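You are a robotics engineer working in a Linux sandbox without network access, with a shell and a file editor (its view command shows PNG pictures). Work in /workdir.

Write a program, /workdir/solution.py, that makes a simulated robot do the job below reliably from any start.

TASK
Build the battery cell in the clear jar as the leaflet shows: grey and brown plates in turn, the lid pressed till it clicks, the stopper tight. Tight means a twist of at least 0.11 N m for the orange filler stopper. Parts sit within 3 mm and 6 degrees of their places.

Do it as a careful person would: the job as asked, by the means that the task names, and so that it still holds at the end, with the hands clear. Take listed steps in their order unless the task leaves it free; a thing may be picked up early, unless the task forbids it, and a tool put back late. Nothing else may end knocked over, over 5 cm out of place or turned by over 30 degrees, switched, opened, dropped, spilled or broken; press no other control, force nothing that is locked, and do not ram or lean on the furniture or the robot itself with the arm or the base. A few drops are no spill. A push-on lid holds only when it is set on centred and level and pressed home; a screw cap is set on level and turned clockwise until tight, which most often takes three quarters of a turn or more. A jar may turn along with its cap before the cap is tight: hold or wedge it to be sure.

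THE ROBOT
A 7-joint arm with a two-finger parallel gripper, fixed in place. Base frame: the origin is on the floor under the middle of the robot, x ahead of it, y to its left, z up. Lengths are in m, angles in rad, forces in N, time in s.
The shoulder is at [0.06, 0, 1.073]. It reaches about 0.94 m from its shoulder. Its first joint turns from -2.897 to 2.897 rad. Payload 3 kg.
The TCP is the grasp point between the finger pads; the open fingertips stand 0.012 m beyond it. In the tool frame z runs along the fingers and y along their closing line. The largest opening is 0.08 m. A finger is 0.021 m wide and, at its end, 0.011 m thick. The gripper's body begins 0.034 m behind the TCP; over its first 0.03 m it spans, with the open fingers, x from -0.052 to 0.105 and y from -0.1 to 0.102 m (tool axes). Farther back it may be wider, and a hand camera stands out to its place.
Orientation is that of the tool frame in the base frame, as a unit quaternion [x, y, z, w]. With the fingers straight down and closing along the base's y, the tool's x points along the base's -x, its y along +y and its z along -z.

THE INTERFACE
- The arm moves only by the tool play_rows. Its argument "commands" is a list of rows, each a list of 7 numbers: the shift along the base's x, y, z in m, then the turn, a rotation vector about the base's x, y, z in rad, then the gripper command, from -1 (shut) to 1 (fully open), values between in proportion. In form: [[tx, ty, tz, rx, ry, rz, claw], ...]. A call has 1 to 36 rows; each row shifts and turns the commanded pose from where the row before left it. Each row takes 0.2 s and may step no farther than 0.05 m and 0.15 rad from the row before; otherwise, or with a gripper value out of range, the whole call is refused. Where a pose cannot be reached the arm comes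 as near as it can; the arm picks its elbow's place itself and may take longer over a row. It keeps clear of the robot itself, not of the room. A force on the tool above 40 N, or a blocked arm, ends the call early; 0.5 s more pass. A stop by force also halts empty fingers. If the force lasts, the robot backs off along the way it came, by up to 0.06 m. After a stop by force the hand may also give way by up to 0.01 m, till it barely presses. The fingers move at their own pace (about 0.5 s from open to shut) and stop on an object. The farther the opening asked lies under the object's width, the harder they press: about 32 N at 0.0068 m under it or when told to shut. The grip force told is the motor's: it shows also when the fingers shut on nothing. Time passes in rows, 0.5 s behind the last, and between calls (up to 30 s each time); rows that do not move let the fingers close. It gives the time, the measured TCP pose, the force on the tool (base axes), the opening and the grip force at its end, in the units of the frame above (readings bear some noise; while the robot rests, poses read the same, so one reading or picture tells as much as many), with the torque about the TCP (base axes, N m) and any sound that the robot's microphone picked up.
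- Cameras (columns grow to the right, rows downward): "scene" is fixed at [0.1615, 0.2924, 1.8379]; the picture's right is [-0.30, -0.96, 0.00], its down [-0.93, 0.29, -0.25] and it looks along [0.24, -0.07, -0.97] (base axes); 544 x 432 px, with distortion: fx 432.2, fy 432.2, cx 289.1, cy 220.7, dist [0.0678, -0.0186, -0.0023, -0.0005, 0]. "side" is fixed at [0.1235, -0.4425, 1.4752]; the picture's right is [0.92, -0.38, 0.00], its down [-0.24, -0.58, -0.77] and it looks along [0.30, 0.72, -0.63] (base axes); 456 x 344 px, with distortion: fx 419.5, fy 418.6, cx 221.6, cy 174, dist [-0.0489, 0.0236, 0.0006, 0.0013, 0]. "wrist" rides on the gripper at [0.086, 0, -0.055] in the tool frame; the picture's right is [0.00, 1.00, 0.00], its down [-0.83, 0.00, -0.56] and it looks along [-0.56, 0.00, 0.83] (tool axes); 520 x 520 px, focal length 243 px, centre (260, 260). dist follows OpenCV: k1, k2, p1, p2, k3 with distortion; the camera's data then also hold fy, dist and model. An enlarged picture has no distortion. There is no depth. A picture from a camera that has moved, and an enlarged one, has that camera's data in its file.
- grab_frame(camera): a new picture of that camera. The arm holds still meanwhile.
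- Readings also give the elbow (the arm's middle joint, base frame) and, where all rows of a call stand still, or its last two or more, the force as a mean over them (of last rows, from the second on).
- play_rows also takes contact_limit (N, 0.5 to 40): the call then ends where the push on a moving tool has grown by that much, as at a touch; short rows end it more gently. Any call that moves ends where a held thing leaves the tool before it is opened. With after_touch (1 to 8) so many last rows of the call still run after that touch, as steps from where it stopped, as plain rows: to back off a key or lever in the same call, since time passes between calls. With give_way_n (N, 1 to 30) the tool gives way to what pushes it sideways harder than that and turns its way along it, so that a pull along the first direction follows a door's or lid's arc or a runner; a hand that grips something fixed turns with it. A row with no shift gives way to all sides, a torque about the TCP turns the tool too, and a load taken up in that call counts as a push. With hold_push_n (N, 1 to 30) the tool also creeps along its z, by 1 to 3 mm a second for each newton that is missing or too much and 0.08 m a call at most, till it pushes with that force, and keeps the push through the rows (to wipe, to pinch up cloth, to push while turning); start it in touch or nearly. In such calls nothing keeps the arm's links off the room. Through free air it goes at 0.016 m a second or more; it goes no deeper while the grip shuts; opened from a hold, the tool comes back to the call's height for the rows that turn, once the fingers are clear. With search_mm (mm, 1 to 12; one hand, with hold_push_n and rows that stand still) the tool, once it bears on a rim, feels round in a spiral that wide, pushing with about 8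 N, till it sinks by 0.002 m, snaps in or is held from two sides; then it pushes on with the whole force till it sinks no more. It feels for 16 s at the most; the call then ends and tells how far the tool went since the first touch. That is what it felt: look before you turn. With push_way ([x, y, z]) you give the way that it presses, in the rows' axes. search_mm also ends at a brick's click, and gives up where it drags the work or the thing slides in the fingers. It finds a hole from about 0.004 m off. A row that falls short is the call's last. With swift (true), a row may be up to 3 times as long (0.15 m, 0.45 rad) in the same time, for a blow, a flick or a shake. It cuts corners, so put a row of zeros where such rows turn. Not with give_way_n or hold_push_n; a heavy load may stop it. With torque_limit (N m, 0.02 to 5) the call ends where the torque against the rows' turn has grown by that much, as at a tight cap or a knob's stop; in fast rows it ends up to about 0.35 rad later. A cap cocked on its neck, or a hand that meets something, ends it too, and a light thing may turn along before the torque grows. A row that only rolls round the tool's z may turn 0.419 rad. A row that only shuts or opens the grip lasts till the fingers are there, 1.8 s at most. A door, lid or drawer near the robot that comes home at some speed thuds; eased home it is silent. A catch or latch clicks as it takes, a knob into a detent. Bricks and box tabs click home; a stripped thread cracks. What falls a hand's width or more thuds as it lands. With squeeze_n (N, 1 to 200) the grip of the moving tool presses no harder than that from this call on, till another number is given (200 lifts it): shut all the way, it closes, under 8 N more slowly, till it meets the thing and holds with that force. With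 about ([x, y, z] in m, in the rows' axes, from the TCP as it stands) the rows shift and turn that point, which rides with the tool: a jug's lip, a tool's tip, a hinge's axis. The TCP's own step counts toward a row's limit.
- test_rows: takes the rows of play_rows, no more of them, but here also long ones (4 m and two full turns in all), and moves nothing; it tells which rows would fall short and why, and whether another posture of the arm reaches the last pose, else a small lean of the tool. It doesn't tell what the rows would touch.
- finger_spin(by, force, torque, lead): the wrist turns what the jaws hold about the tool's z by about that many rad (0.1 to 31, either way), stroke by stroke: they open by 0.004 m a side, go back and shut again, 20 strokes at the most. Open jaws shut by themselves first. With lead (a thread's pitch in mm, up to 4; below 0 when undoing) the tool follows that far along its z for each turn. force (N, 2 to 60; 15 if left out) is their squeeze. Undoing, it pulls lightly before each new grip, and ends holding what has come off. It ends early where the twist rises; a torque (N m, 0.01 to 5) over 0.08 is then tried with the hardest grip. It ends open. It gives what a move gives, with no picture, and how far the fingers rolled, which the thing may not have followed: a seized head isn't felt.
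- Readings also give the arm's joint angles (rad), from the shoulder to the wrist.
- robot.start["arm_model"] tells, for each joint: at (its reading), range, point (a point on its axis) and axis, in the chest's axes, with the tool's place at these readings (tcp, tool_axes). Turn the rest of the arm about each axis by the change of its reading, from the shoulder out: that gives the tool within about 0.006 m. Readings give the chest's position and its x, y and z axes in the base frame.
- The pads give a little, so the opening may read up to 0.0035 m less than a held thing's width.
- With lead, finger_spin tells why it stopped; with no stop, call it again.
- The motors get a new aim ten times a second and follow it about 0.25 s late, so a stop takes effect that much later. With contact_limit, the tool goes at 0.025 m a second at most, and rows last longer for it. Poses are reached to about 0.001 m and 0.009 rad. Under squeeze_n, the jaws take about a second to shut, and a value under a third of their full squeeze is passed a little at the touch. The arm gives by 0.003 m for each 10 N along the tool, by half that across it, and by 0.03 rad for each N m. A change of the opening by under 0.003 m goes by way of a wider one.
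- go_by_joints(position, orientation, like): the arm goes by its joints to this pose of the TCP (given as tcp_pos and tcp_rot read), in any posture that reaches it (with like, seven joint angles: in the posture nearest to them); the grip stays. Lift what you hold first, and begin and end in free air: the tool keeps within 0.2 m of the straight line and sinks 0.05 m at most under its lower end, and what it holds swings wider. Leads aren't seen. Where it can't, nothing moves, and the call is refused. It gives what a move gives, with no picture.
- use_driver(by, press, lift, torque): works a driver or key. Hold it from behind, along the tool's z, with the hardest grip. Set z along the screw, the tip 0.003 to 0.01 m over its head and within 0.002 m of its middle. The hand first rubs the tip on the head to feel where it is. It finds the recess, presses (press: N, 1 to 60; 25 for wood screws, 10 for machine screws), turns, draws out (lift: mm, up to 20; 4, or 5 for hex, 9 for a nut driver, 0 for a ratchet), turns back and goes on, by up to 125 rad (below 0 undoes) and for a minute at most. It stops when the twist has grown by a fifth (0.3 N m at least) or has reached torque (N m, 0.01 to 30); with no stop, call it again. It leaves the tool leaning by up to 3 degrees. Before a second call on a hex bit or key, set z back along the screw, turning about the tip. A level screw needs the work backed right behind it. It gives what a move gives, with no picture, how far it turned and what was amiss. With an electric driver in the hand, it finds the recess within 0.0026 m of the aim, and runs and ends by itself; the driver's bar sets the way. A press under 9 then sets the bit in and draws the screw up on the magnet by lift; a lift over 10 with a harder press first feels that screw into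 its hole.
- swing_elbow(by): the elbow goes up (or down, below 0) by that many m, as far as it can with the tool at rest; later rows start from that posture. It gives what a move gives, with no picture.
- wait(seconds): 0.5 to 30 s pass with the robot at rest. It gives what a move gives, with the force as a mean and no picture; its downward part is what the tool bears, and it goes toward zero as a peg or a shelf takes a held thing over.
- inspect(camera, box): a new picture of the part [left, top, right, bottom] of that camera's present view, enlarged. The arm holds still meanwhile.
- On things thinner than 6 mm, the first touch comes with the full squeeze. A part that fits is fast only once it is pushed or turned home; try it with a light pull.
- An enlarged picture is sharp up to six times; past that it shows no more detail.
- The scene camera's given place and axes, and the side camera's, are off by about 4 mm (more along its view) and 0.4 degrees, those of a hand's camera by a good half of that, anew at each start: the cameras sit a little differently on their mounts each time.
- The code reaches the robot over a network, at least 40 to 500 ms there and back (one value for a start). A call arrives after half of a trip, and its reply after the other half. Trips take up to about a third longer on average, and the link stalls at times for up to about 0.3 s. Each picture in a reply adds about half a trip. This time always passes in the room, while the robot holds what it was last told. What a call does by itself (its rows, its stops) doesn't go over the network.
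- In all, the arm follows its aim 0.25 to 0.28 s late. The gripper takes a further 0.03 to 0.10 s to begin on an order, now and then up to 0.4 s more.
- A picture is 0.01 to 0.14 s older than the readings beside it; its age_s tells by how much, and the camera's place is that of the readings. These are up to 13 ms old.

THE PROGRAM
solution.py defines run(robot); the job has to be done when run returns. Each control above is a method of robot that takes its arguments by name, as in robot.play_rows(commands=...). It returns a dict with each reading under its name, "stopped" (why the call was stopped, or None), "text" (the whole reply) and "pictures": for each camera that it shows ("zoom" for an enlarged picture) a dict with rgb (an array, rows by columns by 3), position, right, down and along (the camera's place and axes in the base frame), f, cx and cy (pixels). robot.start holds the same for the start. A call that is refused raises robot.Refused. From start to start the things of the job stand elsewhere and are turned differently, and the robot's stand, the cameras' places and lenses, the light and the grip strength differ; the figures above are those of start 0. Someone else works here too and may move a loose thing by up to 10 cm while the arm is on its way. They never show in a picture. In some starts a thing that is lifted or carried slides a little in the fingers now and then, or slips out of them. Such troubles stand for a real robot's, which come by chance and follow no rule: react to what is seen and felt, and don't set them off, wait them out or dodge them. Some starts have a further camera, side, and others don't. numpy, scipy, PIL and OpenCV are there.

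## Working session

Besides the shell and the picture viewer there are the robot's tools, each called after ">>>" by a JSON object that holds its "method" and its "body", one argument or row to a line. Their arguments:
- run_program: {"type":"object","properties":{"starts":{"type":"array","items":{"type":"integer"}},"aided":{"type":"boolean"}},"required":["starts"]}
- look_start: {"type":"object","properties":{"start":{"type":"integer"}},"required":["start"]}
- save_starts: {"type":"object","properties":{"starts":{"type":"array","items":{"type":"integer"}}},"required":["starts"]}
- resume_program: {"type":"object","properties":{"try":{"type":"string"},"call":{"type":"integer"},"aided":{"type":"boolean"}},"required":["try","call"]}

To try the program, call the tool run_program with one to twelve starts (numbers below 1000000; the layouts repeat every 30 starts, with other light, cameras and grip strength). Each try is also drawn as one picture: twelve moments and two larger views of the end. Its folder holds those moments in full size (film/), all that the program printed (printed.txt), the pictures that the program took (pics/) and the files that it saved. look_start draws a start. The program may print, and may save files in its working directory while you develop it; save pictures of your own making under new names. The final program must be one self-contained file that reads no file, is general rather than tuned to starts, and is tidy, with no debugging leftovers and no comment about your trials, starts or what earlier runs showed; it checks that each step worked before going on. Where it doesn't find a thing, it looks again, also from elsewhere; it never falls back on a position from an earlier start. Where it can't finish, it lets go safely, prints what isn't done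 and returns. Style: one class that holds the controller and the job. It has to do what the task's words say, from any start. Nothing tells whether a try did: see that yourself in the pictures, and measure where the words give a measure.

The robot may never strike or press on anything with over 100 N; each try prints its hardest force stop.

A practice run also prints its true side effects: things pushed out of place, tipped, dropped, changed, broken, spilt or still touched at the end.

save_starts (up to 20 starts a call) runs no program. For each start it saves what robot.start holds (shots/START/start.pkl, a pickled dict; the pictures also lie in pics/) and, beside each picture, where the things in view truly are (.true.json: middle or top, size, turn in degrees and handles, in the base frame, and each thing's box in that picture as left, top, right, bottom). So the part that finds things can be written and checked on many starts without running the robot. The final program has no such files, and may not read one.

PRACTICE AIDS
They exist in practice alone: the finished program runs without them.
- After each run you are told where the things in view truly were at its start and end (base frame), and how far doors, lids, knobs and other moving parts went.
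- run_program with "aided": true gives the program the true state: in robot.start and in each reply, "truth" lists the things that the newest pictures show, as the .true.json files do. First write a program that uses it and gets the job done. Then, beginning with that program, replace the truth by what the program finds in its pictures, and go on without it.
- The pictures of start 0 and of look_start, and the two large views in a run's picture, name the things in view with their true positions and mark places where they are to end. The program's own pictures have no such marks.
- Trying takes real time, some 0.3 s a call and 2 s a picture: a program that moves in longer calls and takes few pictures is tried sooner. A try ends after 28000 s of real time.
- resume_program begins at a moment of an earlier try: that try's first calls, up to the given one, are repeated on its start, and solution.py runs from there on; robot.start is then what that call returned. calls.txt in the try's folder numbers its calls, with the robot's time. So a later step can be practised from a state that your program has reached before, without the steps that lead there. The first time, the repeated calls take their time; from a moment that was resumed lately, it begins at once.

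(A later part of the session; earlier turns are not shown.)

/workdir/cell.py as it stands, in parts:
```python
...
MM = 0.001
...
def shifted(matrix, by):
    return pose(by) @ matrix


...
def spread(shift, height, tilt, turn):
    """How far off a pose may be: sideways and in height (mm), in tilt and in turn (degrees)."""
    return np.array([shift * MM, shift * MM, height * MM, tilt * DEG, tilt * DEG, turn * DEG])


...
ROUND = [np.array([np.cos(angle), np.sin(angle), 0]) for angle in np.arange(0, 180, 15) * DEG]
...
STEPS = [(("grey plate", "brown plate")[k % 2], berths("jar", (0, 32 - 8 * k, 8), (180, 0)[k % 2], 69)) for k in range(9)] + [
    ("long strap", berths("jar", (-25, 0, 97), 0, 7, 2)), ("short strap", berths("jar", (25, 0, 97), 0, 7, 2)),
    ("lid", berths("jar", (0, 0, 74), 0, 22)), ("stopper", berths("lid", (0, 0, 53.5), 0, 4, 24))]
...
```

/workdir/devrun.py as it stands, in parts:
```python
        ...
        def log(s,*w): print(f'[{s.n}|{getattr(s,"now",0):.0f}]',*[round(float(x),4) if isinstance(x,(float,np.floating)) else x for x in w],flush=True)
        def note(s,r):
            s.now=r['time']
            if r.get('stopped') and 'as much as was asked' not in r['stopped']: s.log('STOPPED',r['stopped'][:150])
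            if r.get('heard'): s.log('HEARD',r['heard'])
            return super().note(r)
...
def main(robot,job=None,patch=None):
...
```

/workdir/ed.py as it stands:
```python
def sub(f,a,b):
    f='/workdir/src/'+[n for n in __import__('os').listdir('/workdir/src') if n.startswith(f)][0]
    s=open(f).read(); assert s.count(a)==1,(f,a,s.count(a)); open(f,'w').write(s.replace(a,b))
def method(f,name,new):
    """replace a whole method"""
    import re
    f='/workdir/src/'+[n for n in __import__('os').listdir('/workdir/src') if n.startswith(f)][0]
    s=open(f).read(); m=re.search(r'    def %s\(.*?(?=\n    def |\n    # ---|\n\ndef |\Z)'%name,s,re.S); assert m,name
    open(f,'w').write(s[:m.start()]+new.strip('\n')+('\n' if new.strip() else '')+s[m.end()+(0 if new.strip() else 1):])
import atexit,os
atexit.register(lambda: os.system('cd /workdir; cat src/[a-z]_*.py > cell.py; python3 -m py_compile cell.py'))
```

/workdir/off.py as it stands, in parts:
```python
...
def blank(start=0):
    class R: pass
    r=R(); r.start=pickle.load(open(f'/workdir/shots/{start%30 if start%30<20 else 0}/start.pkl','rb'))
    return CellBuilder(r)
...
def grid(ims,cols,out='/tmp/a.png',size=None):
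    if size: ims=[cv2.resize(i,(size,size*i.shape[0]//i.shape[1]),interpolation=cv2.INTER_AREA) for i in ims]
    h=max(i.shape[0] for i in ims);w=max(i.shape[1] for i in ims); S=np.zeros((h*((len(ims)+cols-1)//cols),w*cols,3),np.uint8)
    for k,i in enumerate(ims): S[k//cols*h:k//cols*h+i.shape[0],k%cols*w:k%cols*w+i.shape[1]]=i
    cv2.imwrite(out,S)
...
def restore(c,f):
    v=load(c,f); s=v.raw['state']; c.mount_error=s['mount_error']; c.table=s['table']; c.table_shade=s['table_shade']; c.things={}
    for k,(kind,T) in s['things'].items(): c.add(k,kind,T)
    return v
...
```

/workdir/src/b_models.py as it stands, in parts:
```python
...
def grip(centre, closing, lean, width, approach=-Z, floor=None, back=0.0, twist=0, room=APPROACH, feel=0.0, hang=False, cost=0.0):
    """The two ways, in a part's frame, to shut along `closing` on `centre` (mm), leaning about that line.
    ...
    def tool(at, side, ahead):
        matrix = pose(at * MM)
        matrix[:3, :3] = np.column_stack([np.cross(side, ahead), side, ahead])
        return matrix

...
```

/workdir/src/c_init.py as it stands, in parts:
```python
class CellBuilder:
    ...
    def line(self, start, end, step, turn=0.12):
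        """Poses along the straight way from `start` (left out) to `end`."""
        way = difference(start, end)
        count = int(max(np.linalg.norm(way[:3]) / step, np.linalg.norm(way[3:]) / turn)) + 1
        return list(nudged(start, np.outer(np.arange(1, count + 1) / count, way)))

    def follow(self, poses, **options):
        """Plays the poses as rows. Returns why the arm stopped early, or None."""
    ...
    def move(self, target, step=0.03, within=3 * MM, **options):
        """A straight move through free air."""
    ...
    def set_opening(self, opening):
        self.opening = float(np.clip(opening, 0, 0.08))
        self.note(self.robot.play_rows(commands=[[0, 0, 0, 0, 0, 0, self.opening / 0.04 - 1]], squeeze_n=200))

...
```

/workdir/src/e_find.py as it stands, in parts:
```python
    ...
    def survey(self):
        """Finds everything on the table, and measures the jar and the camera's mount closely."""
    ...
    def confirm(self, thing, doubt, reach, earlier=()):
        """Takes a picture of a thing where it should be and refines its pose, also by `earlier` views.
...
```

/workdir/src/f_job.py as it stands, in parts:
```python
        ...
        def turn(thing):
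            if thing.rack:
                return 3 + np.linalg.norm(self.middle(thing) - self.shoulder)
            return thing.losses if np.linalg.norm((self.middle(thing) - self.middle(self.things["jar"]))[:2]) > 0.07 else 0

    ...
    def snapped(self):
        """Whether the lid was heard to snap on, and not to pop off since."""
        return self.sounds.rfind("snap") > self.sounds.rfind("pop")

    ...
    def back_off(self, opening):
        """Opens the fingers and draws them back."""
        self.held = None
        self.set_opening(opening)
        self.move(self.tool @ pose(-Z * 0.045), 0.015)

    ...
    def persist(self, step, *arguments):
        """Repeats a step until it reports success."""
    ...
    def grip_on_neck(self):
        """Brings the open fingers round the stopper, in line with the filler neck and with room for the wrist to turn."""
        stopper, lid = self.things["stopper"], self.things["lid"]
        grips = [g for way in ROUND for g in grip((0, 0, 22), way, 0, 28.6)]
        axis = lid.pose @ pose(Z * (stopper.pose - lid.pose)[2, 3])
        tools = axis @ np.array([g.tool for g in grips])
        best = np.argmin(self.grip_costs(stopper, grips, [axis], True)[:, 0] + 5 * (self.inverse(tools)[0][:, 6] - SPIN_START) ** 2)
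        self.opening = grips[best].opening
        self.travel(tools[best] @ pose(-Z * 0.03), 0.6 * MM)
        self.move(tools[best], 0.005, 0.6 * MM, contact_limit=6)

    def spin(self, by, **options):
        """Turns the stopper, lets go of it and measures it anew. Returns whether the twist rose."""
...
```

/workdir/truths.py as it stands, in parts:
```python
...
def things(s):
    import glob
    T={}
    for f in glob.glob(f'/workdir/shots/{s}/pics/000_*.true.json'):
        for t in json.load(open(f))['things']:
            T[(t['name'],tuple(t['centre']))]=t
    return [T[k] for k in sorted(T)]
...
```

>>> {"method": "run_program", "body": {
  "starts": [30,42,48,49,37,39]
}}

```text
start 30: the program ran to its end; ended at 1286 s after 539 calls; force stops 0; side effects: none; picture: runs/020_start30/film.png
truly, at the start (base frame, m): grey negative plate middle [0.325, 0.494, 0.794], turned -107.0 degrees; grey negative plate middle [0.364, 0.482, 0.794], turned -107.0 degrees; grey negative plate middle [0.402, 0.47, 0.794], turned -107.0 degrees; grey negative plate middle [0.44, 0.458, 0.794], turned -107.0 degrees; grey negative plate middle [0.478, 0.446, 0.794], turned -107.0 degrees; long post strap middle [0.658, 0.623, 0.758], turned -113.0 degrees; brown positive plate middle [0.4, -0.024, 0.794], turned -104.0 degrees; brown positive plate middle [0.438, -0.034, 0.794], turned -104.0 degrees; brown positive plate middle [0.477, -0.044, 0.794], turned -104.0 degrees; brown positive plate middle [0.516, -0.054, 0.794], turned -104.0 degrees; short post strap middle [0.331, 0.217, 0.758], turned -96.0 degrees; black cell lid middle [0.742, 0.04, 0.767], turned 116.0 degrees; orange filler stopper middle [0.611, 0.173, 0.754], turned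 15.0 degrees; clear cell jar middle [0.46, 0.25, 0.792], turned -90.0 degrees; grey plate board middle [0.402, 0.47, 0.753], turned -107.0 degrees; vent rest middle [0.607, 0.108, 0.748], turned -76.0 degrees
truly, at the end (base frame, m): grey negative plate middle [0.492, 0.25, 0.808], turned -90.0 degrees; grey negative plate middle [0.476, 0.25, 0.808], turned -90.0 degrees; grey negative plate middle [0.46, 0.25, 0.808], turned -90.0 degrees; grey negative plate middle [0.444, 0.25, 0.808], turned -90.0 degrees; grey negative plate middle [0.428, 0.25, 0.808], turned -90.0 degrees; long post strap middle [0.461, 0.275, 0.867], turned -90.0 degrees; brown positive plate middle [0.485, 0.25, 0.808], turned -90.0 degrees; brown positive plate middle [0.469, 0.25, 0.808], turned -90.0 degrees; brown positive plate middle [0.453, 0.251, 0.808], turned -90.0 degrees; brown positive plate middle [0.436, 0.251, 0.808], turned -90.0 degrees; short post strap middle [0.46, 0.225, 0.867], turned -91.0 degrees; black cell lid middle [0.46, 0.251, 0.855], turned -90.0 degrees; orange filler stopper middle [0.46, 0.251, 0.889], turned 15.0 degrees; clear cell jar middle [0.46, 0.25, 0.792], turned -90.0 degrees

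start 42: the program ran to its end; ended at 1133 s after 482 calls; force stops 2, the hardest at 42 N; side effects: none; picture: runs/020_start42/film.png
truly, at the start (base frame, m): grey negative plate middle [0.382, 0.428, 0.794], turned -106.0 degrees; grey negative plate middle [0.421, 0.417, 0.794], turned -106.0 degrees; grey negative plate middle [0.459, 0.406, 0.794], turned -106.0 degrees; grey negative plate middle [0.497, 0.394, 0.794], turned -106.0 degrees; grey negative plate middle [0.536, 0.383, 0.794], turned -106.0 degrees; long post strap middle [0.464, 0.643, 0.758], turned -27.0 degrees; brown positive plate middle [0.558, 0.005, 0.794], turned -103.0 degrees; brown positive plate middle [0.597, -0.004, 0.794], turned -103.0 degrees; brown positive plate middle [0.636, -0.012, 0.794], turned -103.0 degrees; brown positive plate middle [0.675, -0.021, 0.794], turned -103.0 degrees; short post strap middle [0.486, -0.192, 0.758], turned 115.0 degrees; black cell lid middle [0.679, 0.244, 0.767], turned 8.0 degrees; orange filler stopper middle [0.618, 0.181, 0.754], turned -94.0 degrees; brown plate board middle [0.617, -0.008, 0.753], turned -103.0 degrees; clear cell jar middle [0.51, 0.2, 0.792], turned -90.0 degrees; vent rest middle [0.655, 0.12, 0.748], turned -90.0 degrees
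truly, at the end (base frame, m): grey negative plate middle [0.542, 0.201, 0.808], turned -90.0 degrees; grey negative plate middle [0.526, 0.201, 0.808], turned -90.0 degrees; grey negative plate middle [0.51, 0.201, 0.808], turned -90.0 degrees; grey negative plate middle [0.494, 0.201, 0.808], turned -90.0 degrees; grey negative plate middle [0.478, 0.201, 0.808], turned -90.0 degrees; long post strap middle [0.51, 0.226, 0.867], turned -91.0 degrees; brown positive plate middle [0.535, 0.2, 0.808], turned -90.0 degrees; brown positive plate middle [0.519, 0.2, 0.808], turned -90.0 degrees; brown positive plate middle [0.503, 0.2, 0.808], turned -90.0 degrees; brown positive plate middle [0.487, 0.2, 0.808], turned -90.0 degrees; short post strap middle [0.51, 0.175, 0.867], turned 89.0 degrees; black cell lid middle [0.511, 0.2, 0.855], turned -90.0 degrees; orange filler stopper middle [0.511, 0.2, 0.889], turned -60.0 degrees; clear cell jar middle [0.51, 0.2, 0.792], turned -90.0 degrees

start 48: the program ran to its end; ended at 1067 s after 489 calls; force stops 0; side effects: none; picture: runs/020_start48/film.png
truly, at the start (base frame, m): grey negative plate middle [0.078, 0.729, 0.794], turned -36.0 degrees; grey negative plate middle [0.101, 0.761, 0.794], turned -36.0 degrees; grey negative plate middle [0.125, 0.794, 0.794], turned -36.0 degrees; grey negative plate middle [0.148, 0.826, 0.794], turned -36.0 degrees; grey negative plate middle [0.172, 0.858, 0.794], turned -36.0 degrees; long post strap middle [0.156, 0.516, 0.758], turned 39.0 degrees; brown positive plate middle [0.419, 0.395, 0.794], turned -38.0 degrees; brown positive plate middle [0.444, 0.427, 0.794], turned -38.0 degrees; brown positive plate middle [0.469, 0.458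, 0.794], turned -38.0 degrees; brown positive plate middle [0.493, 0.49, 0.794], turned -38.0 degrees; short post strap middle [0.355, 0.343, 0.758], turned 159.0 degrees; black cell lid middle [0.286, 0.747, 0.767], turned 62.0 degrees; orange filler stopper middle [0.549, 0.582, 0.754], turned 34.0 degrees; clear cell jar middle [0.255, 0.608, 0.792], turned -45.0 degrees
truly, at the end (base frame, m): grey negative plate middle [0.277, 0.631, 0.808], turned -45.0 degrees; grey negative plate middle [0.266, 0.62, 0.808], turned -45.0 degrees; grey negative plate middle [0.254, 0.609, 0.808], turned -45.0 degrees; grey negative plate middle [0.243, 0.598, 0.808], turned -45.0 degrees; grey negative plate middle [0.232, 0.586, 0.808], turned -45.0 degrees; long post strap middle [0.237, 0.626, 0.867], turned 135.0 degrees; brown positive plate middle [0.271, 0.627, 0.808], turned -45.0 degrees; brown positive plate middle [0.26, 0.615, 0.808], turned -45.0 degrees; brown positive plate middle [0.249, 0.604, 0.808], turned -45.0 degrees; brown positive plate middle [0.237, 0.593, 0.808], turned -45.0 degrees; short post strap middle [0.272, 0.591, 0.867], turned 135.0 degrees; black cell lid middle [0.255, 0.609, 0.853], turned -45.0 degrees; orange filler stopper middle [0.255, 0.609, 0.888], turned -150.0 degrees; clear cell jar middle [0.255, 0.609, 0.792], turned -45.0 degrees

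start 49: the program ran to its end; ended at 999 s after 502 calls; force stops 5, the hardest at 41 N; side effects: none; picture: runs/020_start49/film.png
truly, at the start (base frame, m): grey negative plate middle [0.064, 0.667, 0.794], turned -65.0 degrees; grey negative plate middle [0.101, 0.684, 0.794], turned -65.0 degrees; grey negative plate middle [0.137, 0.701, 0.794], turned -65.0 degrees; grey negative plate middle [0.173, 0.717, 0.794], turned -65.0 degrees; grey negative plate middle [0.209, 0.734, 0.794], turned -65.0 degrees; long post strap middle [-0.032, 0.614, 0.758], turned -52.0 degrees; brown positive plate middle [0.36, 0.263, 0.794], turned -38.0 degrees; brown positive plate middle [0.385, 0.295, 0.794], turned -38.0 degrees; brown positive plate middle [0.409, 0.326, 0.794], turned -38.0 degrees; brown positive plate middle [0.434, 0.357, 0.794], turned -38.0 degrees; short post strap middle [0.546, 0.515, 0.758], turned 6.0 degrees; black cell lid middle [0.358, 0.675, 0.767], turned -41.0 degrees; orange filler stopper middle [0.378, 0.583, 0.754], turned -48.0 degrees; brown plate board middle [0.397, 0.31, 0.753], turned -38.0 degrees
truly, at the end (base frame, m): grey negative plate middle [0.313, 0.525, 0.808], turned -45.0 degrees; grey negative plate middle [0.301, 0.514, 0.808], turned -45.0 degrees; grey negative plate middle [0.29, 0.503, 0.808], turned -45.0 degrees; grey negative plate middle [0.279, 0.491, 0.808], turned -45.0 degrees; grey negative plate middle [0.267, 0.48, 0.808], turned -45.0 degrees; long post strap middle [0.272, 0.521, 0.867], turned -46.0 degrees; brown positive plate middle [0.308, 0.519, 0.808], turned -45.0 degrees; brown positive plate middle [0.296, 0.508, 0.808], turned -45.0 degrees;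 brown positive plate middle [0.284, 0.497, 0.808], turned -45.0 degrees; brown positive plate middle [0.273, 0.486, 0.808], turned -45.0 degrees; short post strap middle [0.308, 0.485, 0.867], turned -45.0 degrees; black cell lid middle [0.29, 0.503, 0.855], turned -45.0 degrees; orange filler stopper middle [0.29, 0.503, 0.892], turned -32.0 degrees; clear cell jar middle [0.29, 0.503, 0.792], turned -45.0 degrees; brown plate board middle [0.397, 0.31, 0.753], turned -38.0 degrees

start 37: the program ran to its end; ended at 948 s after 477 calls; force stops 13, the hardest at 44 N; side effects: none; picture: runs/020_start37/film.png
truly, at the start (base frame, m): grey negative plate middle [0.039, 0.645, 0.794], turned -23.0 degrees; grey negative plate middle [0.055, 0.682, 0.794], turned -23.0 degrees; grey negative plate middle [0.07, 0.718, 0.794], turned -23.0 degrees; grey negative plate middle [0.086, 0.755, 0.794], turned -23.0 degrees; grey negative plate middle [0.102, 0.792, 0.794], turned -23.0 degrees; long post strap middle [-0.095, 0.785, 0.758], turned 147.0 degrees; brown positive plate middle [0.286, 0.373, 0.794], turned -43.0 degrees; brown positive plate middle [0.313, 0.402, 0.794], turned -43.0 degrees; brown positive plate middle [0.341, 0.431, 0.794], turned -43.0 degrees; brown positive plate middle [0.368, 0.46, 0.794], turned -43.0 degrees; short post strap middle [0.568, 0.573, 0.758], turned 98.0 degrees; black cell lid middle [0.268, 0.813, 0.767], turned 16.0 degrees; orange filler stopper middle [0.464, 0.638, 0.754], turned -10.0 degrees; brown plate board middle [0.327, 0.417, 0.753], turned -43.0 degrees
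truly, at the end (base frame, m): grey negative plate middle [0.243, 0.666, 0.808], turned -45.0 degrees; grey negative plate middle [0.231, 0.655, 0.808], turned -45.0 degrees; grey negative plate middle [0.22, 0.644, 0.808], turned -45.0 degrees; grey negative plate middle [0.208, 0.633, 0.808], turned -45.0 degrees; grey negative plate middle [0.197, 0.622, 0.808], turned -45.0 degrees; long post strap middle [0.201, 0.662, 0.867], turned 134.0 degrees; brown positive plate middle [0.236, 0.661, 0.808], turned -45.0 degrees; brown positive plate middle [0.225, 0.65, 0.808], turned -45.0 degrees; brown positive plate middle [0.214, 0.639, 0.808], turned -45.0 degrees; brown positive plate middle [0.202, 0.627, 0.808], turned -45.0 degrees; short post strap middle [0.237, 0.626, 0.867], turned 135.0 degrees; black cell lid middle [0.219, 0.645, 0.855], turned -45.0 degrees; orange filler stopper middle [0.219, 0.645, 0.888], turned 29.0 degrees; brown plate board middle [0.327, 0.417, 0.753], turned -43.0 degrees; clear cell jar middle [0.219, 0.644, 0.792], turned -45.0 degrees

start 39: the program ran to its end; ended at 1110 s after 487 calls; force stops 6, the hardest at 42 N; side effects: none; picture: runs/020_start39/film.png
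truly, at the start (base frame, m): grey negative plate middle [0.148, 0.707, 0.794], turned -35.0 degrees; grey negative plate middle [0.171, 0.74, 0.794], turned -35.0 degrees; grey negative plate middle [0.194, 0.773, 0.794], turned -35.0 degrees; grey negative plate middle [0.217, 0.806, 0.794], turned -35.0 degrees; grey negative plate middle [0.24, 0.838, 0.794], turned -35.0 degrees; long post strap middle [0.36, 0.636, 0.758], turned -152.0 degrees; brown positive plate middle [0.414, 0.269, 0.794], turned -14.0 degrees; brown positive plate middle [0.424, 0.308, 0.794], turned -14.0 degrees; brown positive plate middle [0.433, 0.347, 0.794], turned -14.0 degrees; brown positive plate middle [0.443, 0.386, 0.794], turned -14.0 degrees; short post strap middle [0.594, 0.477, 0.758], turned 118.0 degrees; black cell lid middle [0.443, 0.697, 0.767], turned 125.0 degrees; orange filler stopper middle [0.181, 0.571, 0.754], turned -4.0 degrees; brown plate board middle [0.429, 0.327, 0.753], turned -14.0 degrees; clear cell jar middle [0.325, 0.537, 0.792], turned -45.0 degrees; vent rest middle [0.484, 0.583, 0.748], turned -45.0 degrees
truly, at the end (base frame, m): grey negative plate middle [0.348, 0.561, 0.808], turned -45.0 degrees; grey negative plate middle [0.336, 0.55, 0.808], turned -45.0 degrees; grey negative plate middle [0.326, 0.538, 0.808], turned -45.0 degrees; grey negative plate middle [0.314, 0.527, 0.808], turned -45.0 degrees; grey negative plate middle [0.302, 0.516, 0.808], turned -45.0 degrees; long post strap middle [0.308, 0.556, 0.867], turned 135.0 degrees; brown positive plate middle [0.342, 0.555, 0.808], turned -45.0 degrees; brown positive plate middle [0.331, 0.544, 0.808], turned -45.0 degrees; brown positive plate middle [0.32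, 0.532, 0.808], turned -45.0 degrees; brown positive plate middle [0.309, 0.521, 0.808], turned -45.0 degrees; short post strap middle [0.344, 0.52, 0.867], turned 135.0 degrees; black cell lid middle [0.325, 0.538, 0.855], turned -45.0 degrees; orange filler stopper middle [0.325, 0.538, 0.889], turned -167.0 degrees; clear cell jar middle [0.325, 0.538, 0.792], turned -45.0 degrees; brown plate board middle [0.428, 0.327, 0.753], turned -14.0 degrees
```

```bash
cd /workdir; ./sm 020 70
```

```text
== 020_start30
the brown plate 4 slipped out of the fingers.;the long strap is not between the fingers.;[91|637] HEARD snap;[109|892] STOPPED it has come off its thread and is still held;[109|892] HEARD pop;[109|892] spin it has come off its thread and is still held 10.821 [ 0;[110|895] height 0.0497;Giving up, as it did not succeed. Not done: tightening the stopper.;real 1596 cpu 332;
== 020_start37
[79|460] HEARD snap;[88|597] HEARD pop;[88|597] spin rose 12.427 [ 1.2  0.6  0.2  1.8 -0.2  0.8 -0.4];[89|600] height 0.0487;[89|621] STOPPED stopped in row 12: the force on the tool passed its l;[90|644] STOPPED stopped in row 12: the force on the tool passed its l;[91|666] STOPPED stopped in row 12: the force on the tool passed its l;[93|712] STOPPED stopped in row 11: the force on the tool passed its l;[94|733] STOPPED stopped in row 11: the force on the tool passed its l;[95|756] STOPPED stopped in row 14: the force on the tool passed its l;[96|779] STOPPED stopped in row 13: the force on the tool passed its l;[97|803] STOPPED stopped in row 12: the force on the tool passed its l;[98|827] STOPPED stopped in row 13: the force on the tool passed its l;[99|849] STOPPED stopped in row 12: the force on the tool passed its l;
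== 020_start39
[79|520] HEARD snap;the stopper is not where it was.;[99|742] STOPPED it has come off its thread and is still held;[99|742] spin it has come off its thread and is still held 7.156 [ 1.5;[100|745] height 0.0491;[100|769] STOPPED it has come off its thread and is still held;[100|769] spin it has come off its thread and is still held 1.484 [ 1.;[101|772] height 0.0493;[101|788] STOPPED it has come off its thread and is still held;[101|788] HEARD pop;[101|788] spin it has come off its thread and is still held 1.484 [ 1.;[102|791] height 0.0494;[104|862] STOPPED stopped in row 11: the force on the tool passed its ;[105|886] STOPPED stopped in row 12: the force on the tool passed its ;
== 020_start42
[78|508] HEARD snap;the stopper is not between the fingers.;[98|743] STOPPED it has come off its thread and is still held;[98|743] spin it has come off its thread and is still held 5.864 [ 0.4;[99|746] height 0.0508;[99|782] STOPPED it has come off its thread and is still held;[99|782] HEARD pop;[99|782] spin it has come off its thread and is still held 4.241 [ 0.3;[100|785] height 0.0491;[109|1024] STOPPED stopped in row 14: the force on the tool passed its;[113|1124] STOPPED stopped in row 14: the force on the tool passed its;Giving up, as it did not succeed. Not done: tightening the stopper.;real 1505 cpu 309;
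== 020_start48
[84|571] HEARD snap;[93|665] STOPPED it has come off its thread and is still held;[93|665] spin it has come off its thread and is still held 0.716 [ 1.1;[94|668] height 0.0525;[94|684] STOPPED it has come off its thread and is still held;[94|684] spin it has come off its thread and is still held 2.286 [ 1.3;[95|687] height 0.0518;[95|708] STOPPED it has come off its thread and is still held;[95|708] spin it has come off its thread and is still held 1.885 [ 1.2;[96|711] height 0.0505;[96|733] STOPPED it has come off its thread and is still held;[96|733] spin it has come off its thread and is still held 3.84 [ 1.6 ;[97|736] height 0.0489;[97|767] STOPPED it has come off its thread and is still held;
== 020_start49
[79|503] HEARD snap;[88|639] STOPPED it has come off its thread and is still held;[88|639] HEARD pop;[88|639] spin it has come off its thread and is still held 4.677 [ 1.3;[89|642] height 0.0521;[89|662] STOPPED stopped in row 9: the force on the tool passed its li;[95|804] STOPPED stopped in row 10: the force on the tool passed its l;[98|874] STOPPED stopped in row 8: the force on the tool passed its li;[102|967] STOPPED stopped in row 8: the force on the tool passed its l;[103|989] STOPPED stopped in row 10: the force on the tool passed its ;Giving up, as it did not succeed. Not done: tightening the stopper.;real 1341 cpu 237;
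```

```bash
cd /workdir
grep -h "\] spin" runs/020_start48/log.txt runs/020_start49/log.txt runs/020_start42/log.txt | sed 's/it has come off its thread and is still held/off/;s/the twist at.*asked for/rose/' | cut -c1-80; grep -h press runs/020_start37/log.txt | sed -n '2,4p' | cut -c1-80; cat > /tmp/t.py <<'E'
from off import *
c=blank(48); ims=[]
for run,n in (('020_start48',93),('020_start48',94),('020_start37',89)):
    v=restore(c,f'runs/{run}/v{n}.pkl'); ims.append(cv2.resize(np.clip(v.raw['rgb'],0,255).astype(np.uint8)[...,::-1],(400,400)))
grid(ims,3)
E
python3 - < /tmp/t.py
```

```text
[93|665] spin off 0.716 [ 1.1  0.5  0.2  1.9 -0.1  0.8 -0.8]
[94|684] spin off 2.286 [ 1.3  0.5 -0.   1.9  0.   0.8  0.7]
[95|708] spin off 1.885 [ 1.2  0.5  0.   1.9 -0.   0.8  0.3]
[96|733] spin off 3.84 [ 1.6  0.5 -0.3  1.9  0.2  0.8  2.1]
[97|767] spin off 1.1 [ 1.3  0.5 -0.   1.9  0.   0.8 -0.2]
[88|639] spin off 4.677 [ 1.3  0.3 -0.2  2.2  0.1  0.7 -1.2]
[98|743] spin off 5.864 [ 0.4  0.1  0.   2.4 -0.   0.6  1.1]
[99|782] spin off 4.241 [ 0.3  0.1  0.2  2.4 -0.   0.6 -1.1]
[89|615] press 15 0.8955 [ 0.7 -0.3  2.4] snappop
[89|618] press 25 0.8954 [ 0.6 -3.9 19.3] snappop
[89|621] press 33 0.8965 [ 1.  -2.   6.3] snappop
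```

View /tmp/a.png

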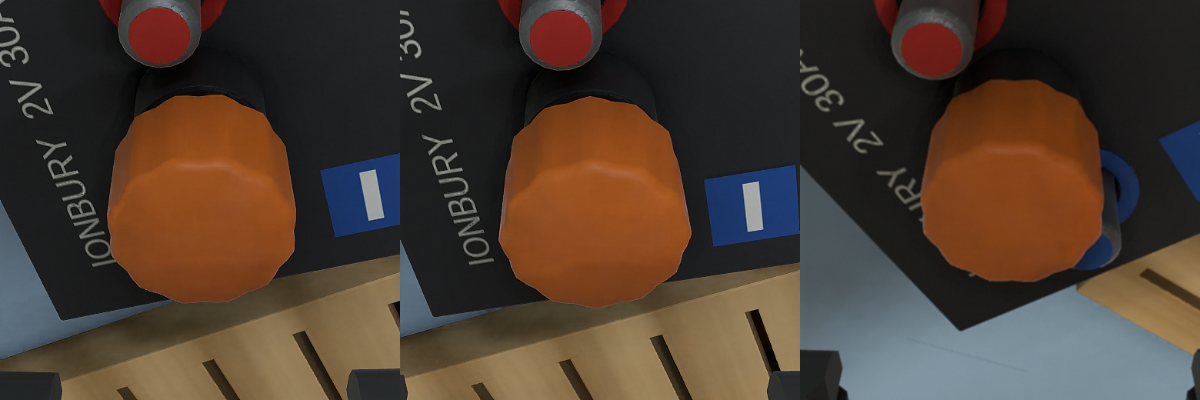

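```bash
cd /workdir; cat > /tmp/e.py <<'E'
from ed import *
sub('f','''        grips = [g for way in ROUND for g in grip((0, 0, 22), way, 0, 28.6)]''','''        grips = [g for way in ROUND for g in grip((0, 0, 28.5), way, 0, 28.6)]''')
sub('f','''in line with the filler neck and with room for the wrist to turn."""''','''in line with the filler neck, so high that they will
        pass over the posts, and with room for the wrist to turn."""''')
E
python3 /tmp/e.py; cat > solution.py <<'E'
import sys; sys.path.insert(0,'/workdir')
import devrun, numpy as np
def job(c,m):
    from cell import pose,shifted,Z,MM
    r=c.robot
    c.survey()
    for k in (0,1,7,8,9,10,11,12): c.persist(c.advance,*m.STEPS[k],False)
    st,lid=c.things['stopper'],c.things['lid']
    for k in range(4):
        for _ in range(6):
            c.grip_on_neck(); z=c.tool[2,3]
            risen=c.spin(20,torque=.16); c.log('X tighten',z,(st.pose-lid.pose)[2,3])
            if risen or not c.snapped(): break
        if not c.snapped() or k==3: break
        c.grip_on_neck(); c.spin(-10); c.log('X undone',(st.pose-lid.pose)[2,3])
    def f(): return np.array(c.note(r.wait(seconds=.6))['mean force'])[2]
    for trial in range(2):
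        c.grip_on_neck(); c.set_opening(0); z=c.tool[2,3]; T=c.tool; out=[]
        for k in range(1,12):
            if not c.snapped(): break
            c.follow([shifted(c.tool,Z*.8*MM)]); out.append((round((c.tool[2,3]-z)*1e3,1),round(f(),1)))
        c.log('X pull',out,c.snapped())
        for lift in (0,3,8):
            if lift: c.move(shifted(T,Z*lift*MM),.002)
            for limit in (15,25):
                if not c.snapped():
                    c.follow(c.line(c.tool,shifted(T,-Z*.012),MM),contact_limit=limit); c.log('X press',lift,limit,(c.tool[2,3]-z)*1e3,c.snapped())
        c.back_off(.043); c.confirm(st,m.spread(1,3,1,1),5*MM)
def run(robot): devrun.main(robot,job)
E
```

```text
(no output)
```

>>> {"method": "run_program", "body": {
  "starts": [48,49]
}}

```text
start 48: the program ran to its end; ended at 1014 s after 324 calls; force stops 0; side effects: none; picture: runs/021_start48/film.png
truly, at the start (base frame, m): grey negative plate middle [0.078, 0.729, 0.794], turned -36.0 degrees; grey negative plate middle [0.101, 0.761, 0.794], turned -36.0 degrees; grey negative plate middle [0.125, 0.794, 0.794], turned -36.0 degrees; grey negative plate middle [0.148, 0.826, 0.794], turned -36.0 degrees; grey negative plate middle [0.172, 0.858, 0.794], turned -36.0 degrees; long post strap middle [0.156, 0.516, 0.758], turned 39.0 degrees; brown positive plate middle [0.419, 0.395, 0.794], turned -38.0 degrees; brown positive plate middle [0.444, 0.427, 0.794], turned -38.0 degrees; brown positive plate middle [0.469, 0.458, 0.794], turned -38.0 degrees; brown positive plate middle [0.493, 0.49, 0.794], turned -38.0 degrees; short post strap middle [0.355, 0.343, 0.758], turned 159.0 degrees; black cell lid middle [0.286, 0.747, 0.767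], turned 62.0 degrees; orange filler stopper middle [0.549, 0.582, 0.754], turned 34.0 degrees; clear cell jar middle [0.255, 0.608, 0.792], turned -45.0 degrees
truly, at the end (base frame, m): grey negative plate middle [0.278, 0.63, 0.808], turned -45.0 degrees; grey negative plate middle [0.232, 0.584, 0.808], turned -45.0 degrees; grey negative plate middle [0.125, 0.794, 0.794], turned -36.0 degrees; grey negative plate middle [0.148, 0.826, 0.794], turned -36.0 degrees; grey negative plate middle [0.172, 0.858, 0.794], turned -36.0 degrees; long post strap middle [0.237, 0.624, 0.867], turned 135.0 degrees; brown positive plate middle [0.271, 0.624, 0.808], turned -45.0 degrees; brown positive plate middle [0.237, 0.591, 0.808], turned -45.0 degrees; brown positive plate middle [0.469, 0.458, 0.794], turned -38.0 degrees; brown positive plate middle [0.493, 0.49, 0.794], turned -38.0 degrees; short post strap middle [0.272, 0.589, 0.867], turned 135.0 degrees; black cell lid middle [0.255, 0.608, 0.855], turned -45.0 degrees; orange filler stopper middle [0.255, 0.608, 0.888], turned -12.0 degrees; clear cell jar middle [0.255, 0.608, 0.792], turned -45.0 degrees; vent rest middle [0.414, 0.654, 0.748], turned -45.0 degrees; grey plate board middle [0.125, 0.794, 0.753], turned -36.0 degrees

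start 49: the program ran to its end; ended at 1071 s after 343 calls; force stops 0; side effects: none; picture: runs/021_start49/film.png
truly, at the start (base frame, m): grey negative plate middle [0.064, 0.667, 0.794], turned -65.0 degrees; grey negative plate middle [0.101, 0.684, 0.794], turned -65.0 degrees; grey negative plate middle [0.137, 0.701, 0.794], turned -65.0 degrees; grey negative plate middle [0.173, 0.717, 0.794], turned -65.0 degrees; grey negative plate middle [0.209, 0.734, 0.794], turned -65.0 degrees; long post strap middle [-0.032, 0.614, 0.758], turned -52.0 degrees; brown positive plate middle [0.36, 0.263, 0.794], turned -38.0 degrees; brown positive plate middle [0.385, 0.295, 0.794], turned -38.0 degrees; brown positive plate middle [0.409, 0.326, 0.794], turned -38.0 degrees; brown positive plate middle [0.434, 0.357, 0.794], turned -38.0 degrees; short post strap middle [0.546, 0.515, 0.758], turned 6.0 degrees; black cell lid middle [0.358, 0.675, 0.767], turned -41.0 degrees; orange filler stopper middle [0.378, 0.583, 0.754], turned -48.0 degrees; brown plate board middle [0.397, 0.31, 0.753], turned -38.0 degrees
truly, at the end (base frame, m): grey negative plate middle [0.313, 0.525, 0.808], turned -45.0 degrees; grey negative plate middle [0.267, 0.48, 0.808], turned -45.0 degrees; grey negative plate middle [0.137, 0.701, 0.794], turned -65.0 degrees; grey negative plate middle [0.173, 0.717, 0.794], turned -65.0 degrees; grey negative plate middle [0.209, 0.734, 0.794], turned -65.0 degrees; long post strap middle [0.273, 0.52, 0.867], turned -45.0 degrees; brown positive plate middle [0.308, 0.519, 0.808], turned -45.0 degrees; brown positive plate middle [0.273, 0.485, 0.808], turned -45.0 degrees; brown positive plate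 middle [0.409, 0.326, 0.794], turned -38.0 degrees; brown positive plate middle [0.434, 0.357, 0.794], turned -38.0 degrees; short post strap middle [0.309, 0.484, 0.867], turned -45.0 degrees; black cell lid middle [0.291, 0.502, 0.855], turned -45.0 degrees; orange filler stopper middle [0.291, 0.502, 0.888], turned -111.0 degrees; clear cell jar middle [0.29, 0.502, 0.792], turned -45.0 degrees; vent rest middle [0.449, 0.548, 0.748], turned -45.0 degrees; brown plate board middle [0.397, 0.31, 0.753], turned -38.0 degrees
```

```bash
cd /workdir; for s in 48 49; do grep "HEARD\|\] spin\|\] X \|Trying\|STOPPED stop\|Error" runs/021_start$s/log.txt | head -44 | cut -d' ' -f2- | sed 's/it has come off its thread and is still held/off/;s/the twist at.*asked for/rose/;s/\(spin [a-zA-Z]* [-0-9.]*\).*/\1/' | cut -c1-130 | tr '\n' ';'; echo; echo; done
```

```text
HEARD snap;spin rose 13.334;X tighten 0.9074 0.0467;spin None -10.001;X undone 0.0514;spin rose 9.285;X tighten 0.9062 0.0469;spin None -10.001;X undone 0.0515;spin off 9.268;X tighten 0.9054 0.047;spin rose 0.035;X tighten 0.9018 0.0467;spin None -10.001;X undone 0.0514;spin off 1.484;X tighten 0.9055 0.0505;spin rose 8.378;X tighten 0.9055 0.047;X pull [(0.1, -3.2), (0.1, -3.4), (0.1, -6.6), (0.8, -7.7), (2.1, -10.1), (2.8, -10.0), (3.5, -9.9), (3.9, -10.2), (4.8, -10.2), (;HEARD pop;X press 8 15 1.2 False;X press 8 25 -0.5 False;X pull [] False;X press 0 15 -0.1 False;X press 0 25 -0.2 False;X press 3 15 -0.2 False;X press 3 25 -0.2 False;X press 8 15 1.5 False;X press 8 25 1.4 False;

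HEARD snap;again, as the stopper is not between the fingers.;spin off 12.409;X tighten 0.9064 0.0475;spin rose 0.017;X tighten 0.9025 0.0467;spin off -2.286;X undone 0.0479;spin rose 1.92;X tighten 0.902 0.0469;spin None -10.001;X undone 0.0515;spin rose 9.931;X tighten 0.9055 0.0467;spin None -10.001;X undone 0.0518;spin rose 9.931;X tighten 0.9064 0.0472;HEARD pop;X pull [(0.0, -3.2), (2.6, -0.8)] False;X press 0 15 1.4 False;X press 0 25 1.3 False;X press 3 15 1.4 False;X press 3 25 1.1 False;X press 8 15 1.3 False;X press 8 25 1.2 False;X pull [] False;X press 0 15 -0.1 False;X press 0 25 -0.2 False;X press 3 15 0.0 False;X press 3 25 -1.5 False;X press 8 15 -0.1 False;X press 8 25 -0.2 False;
```

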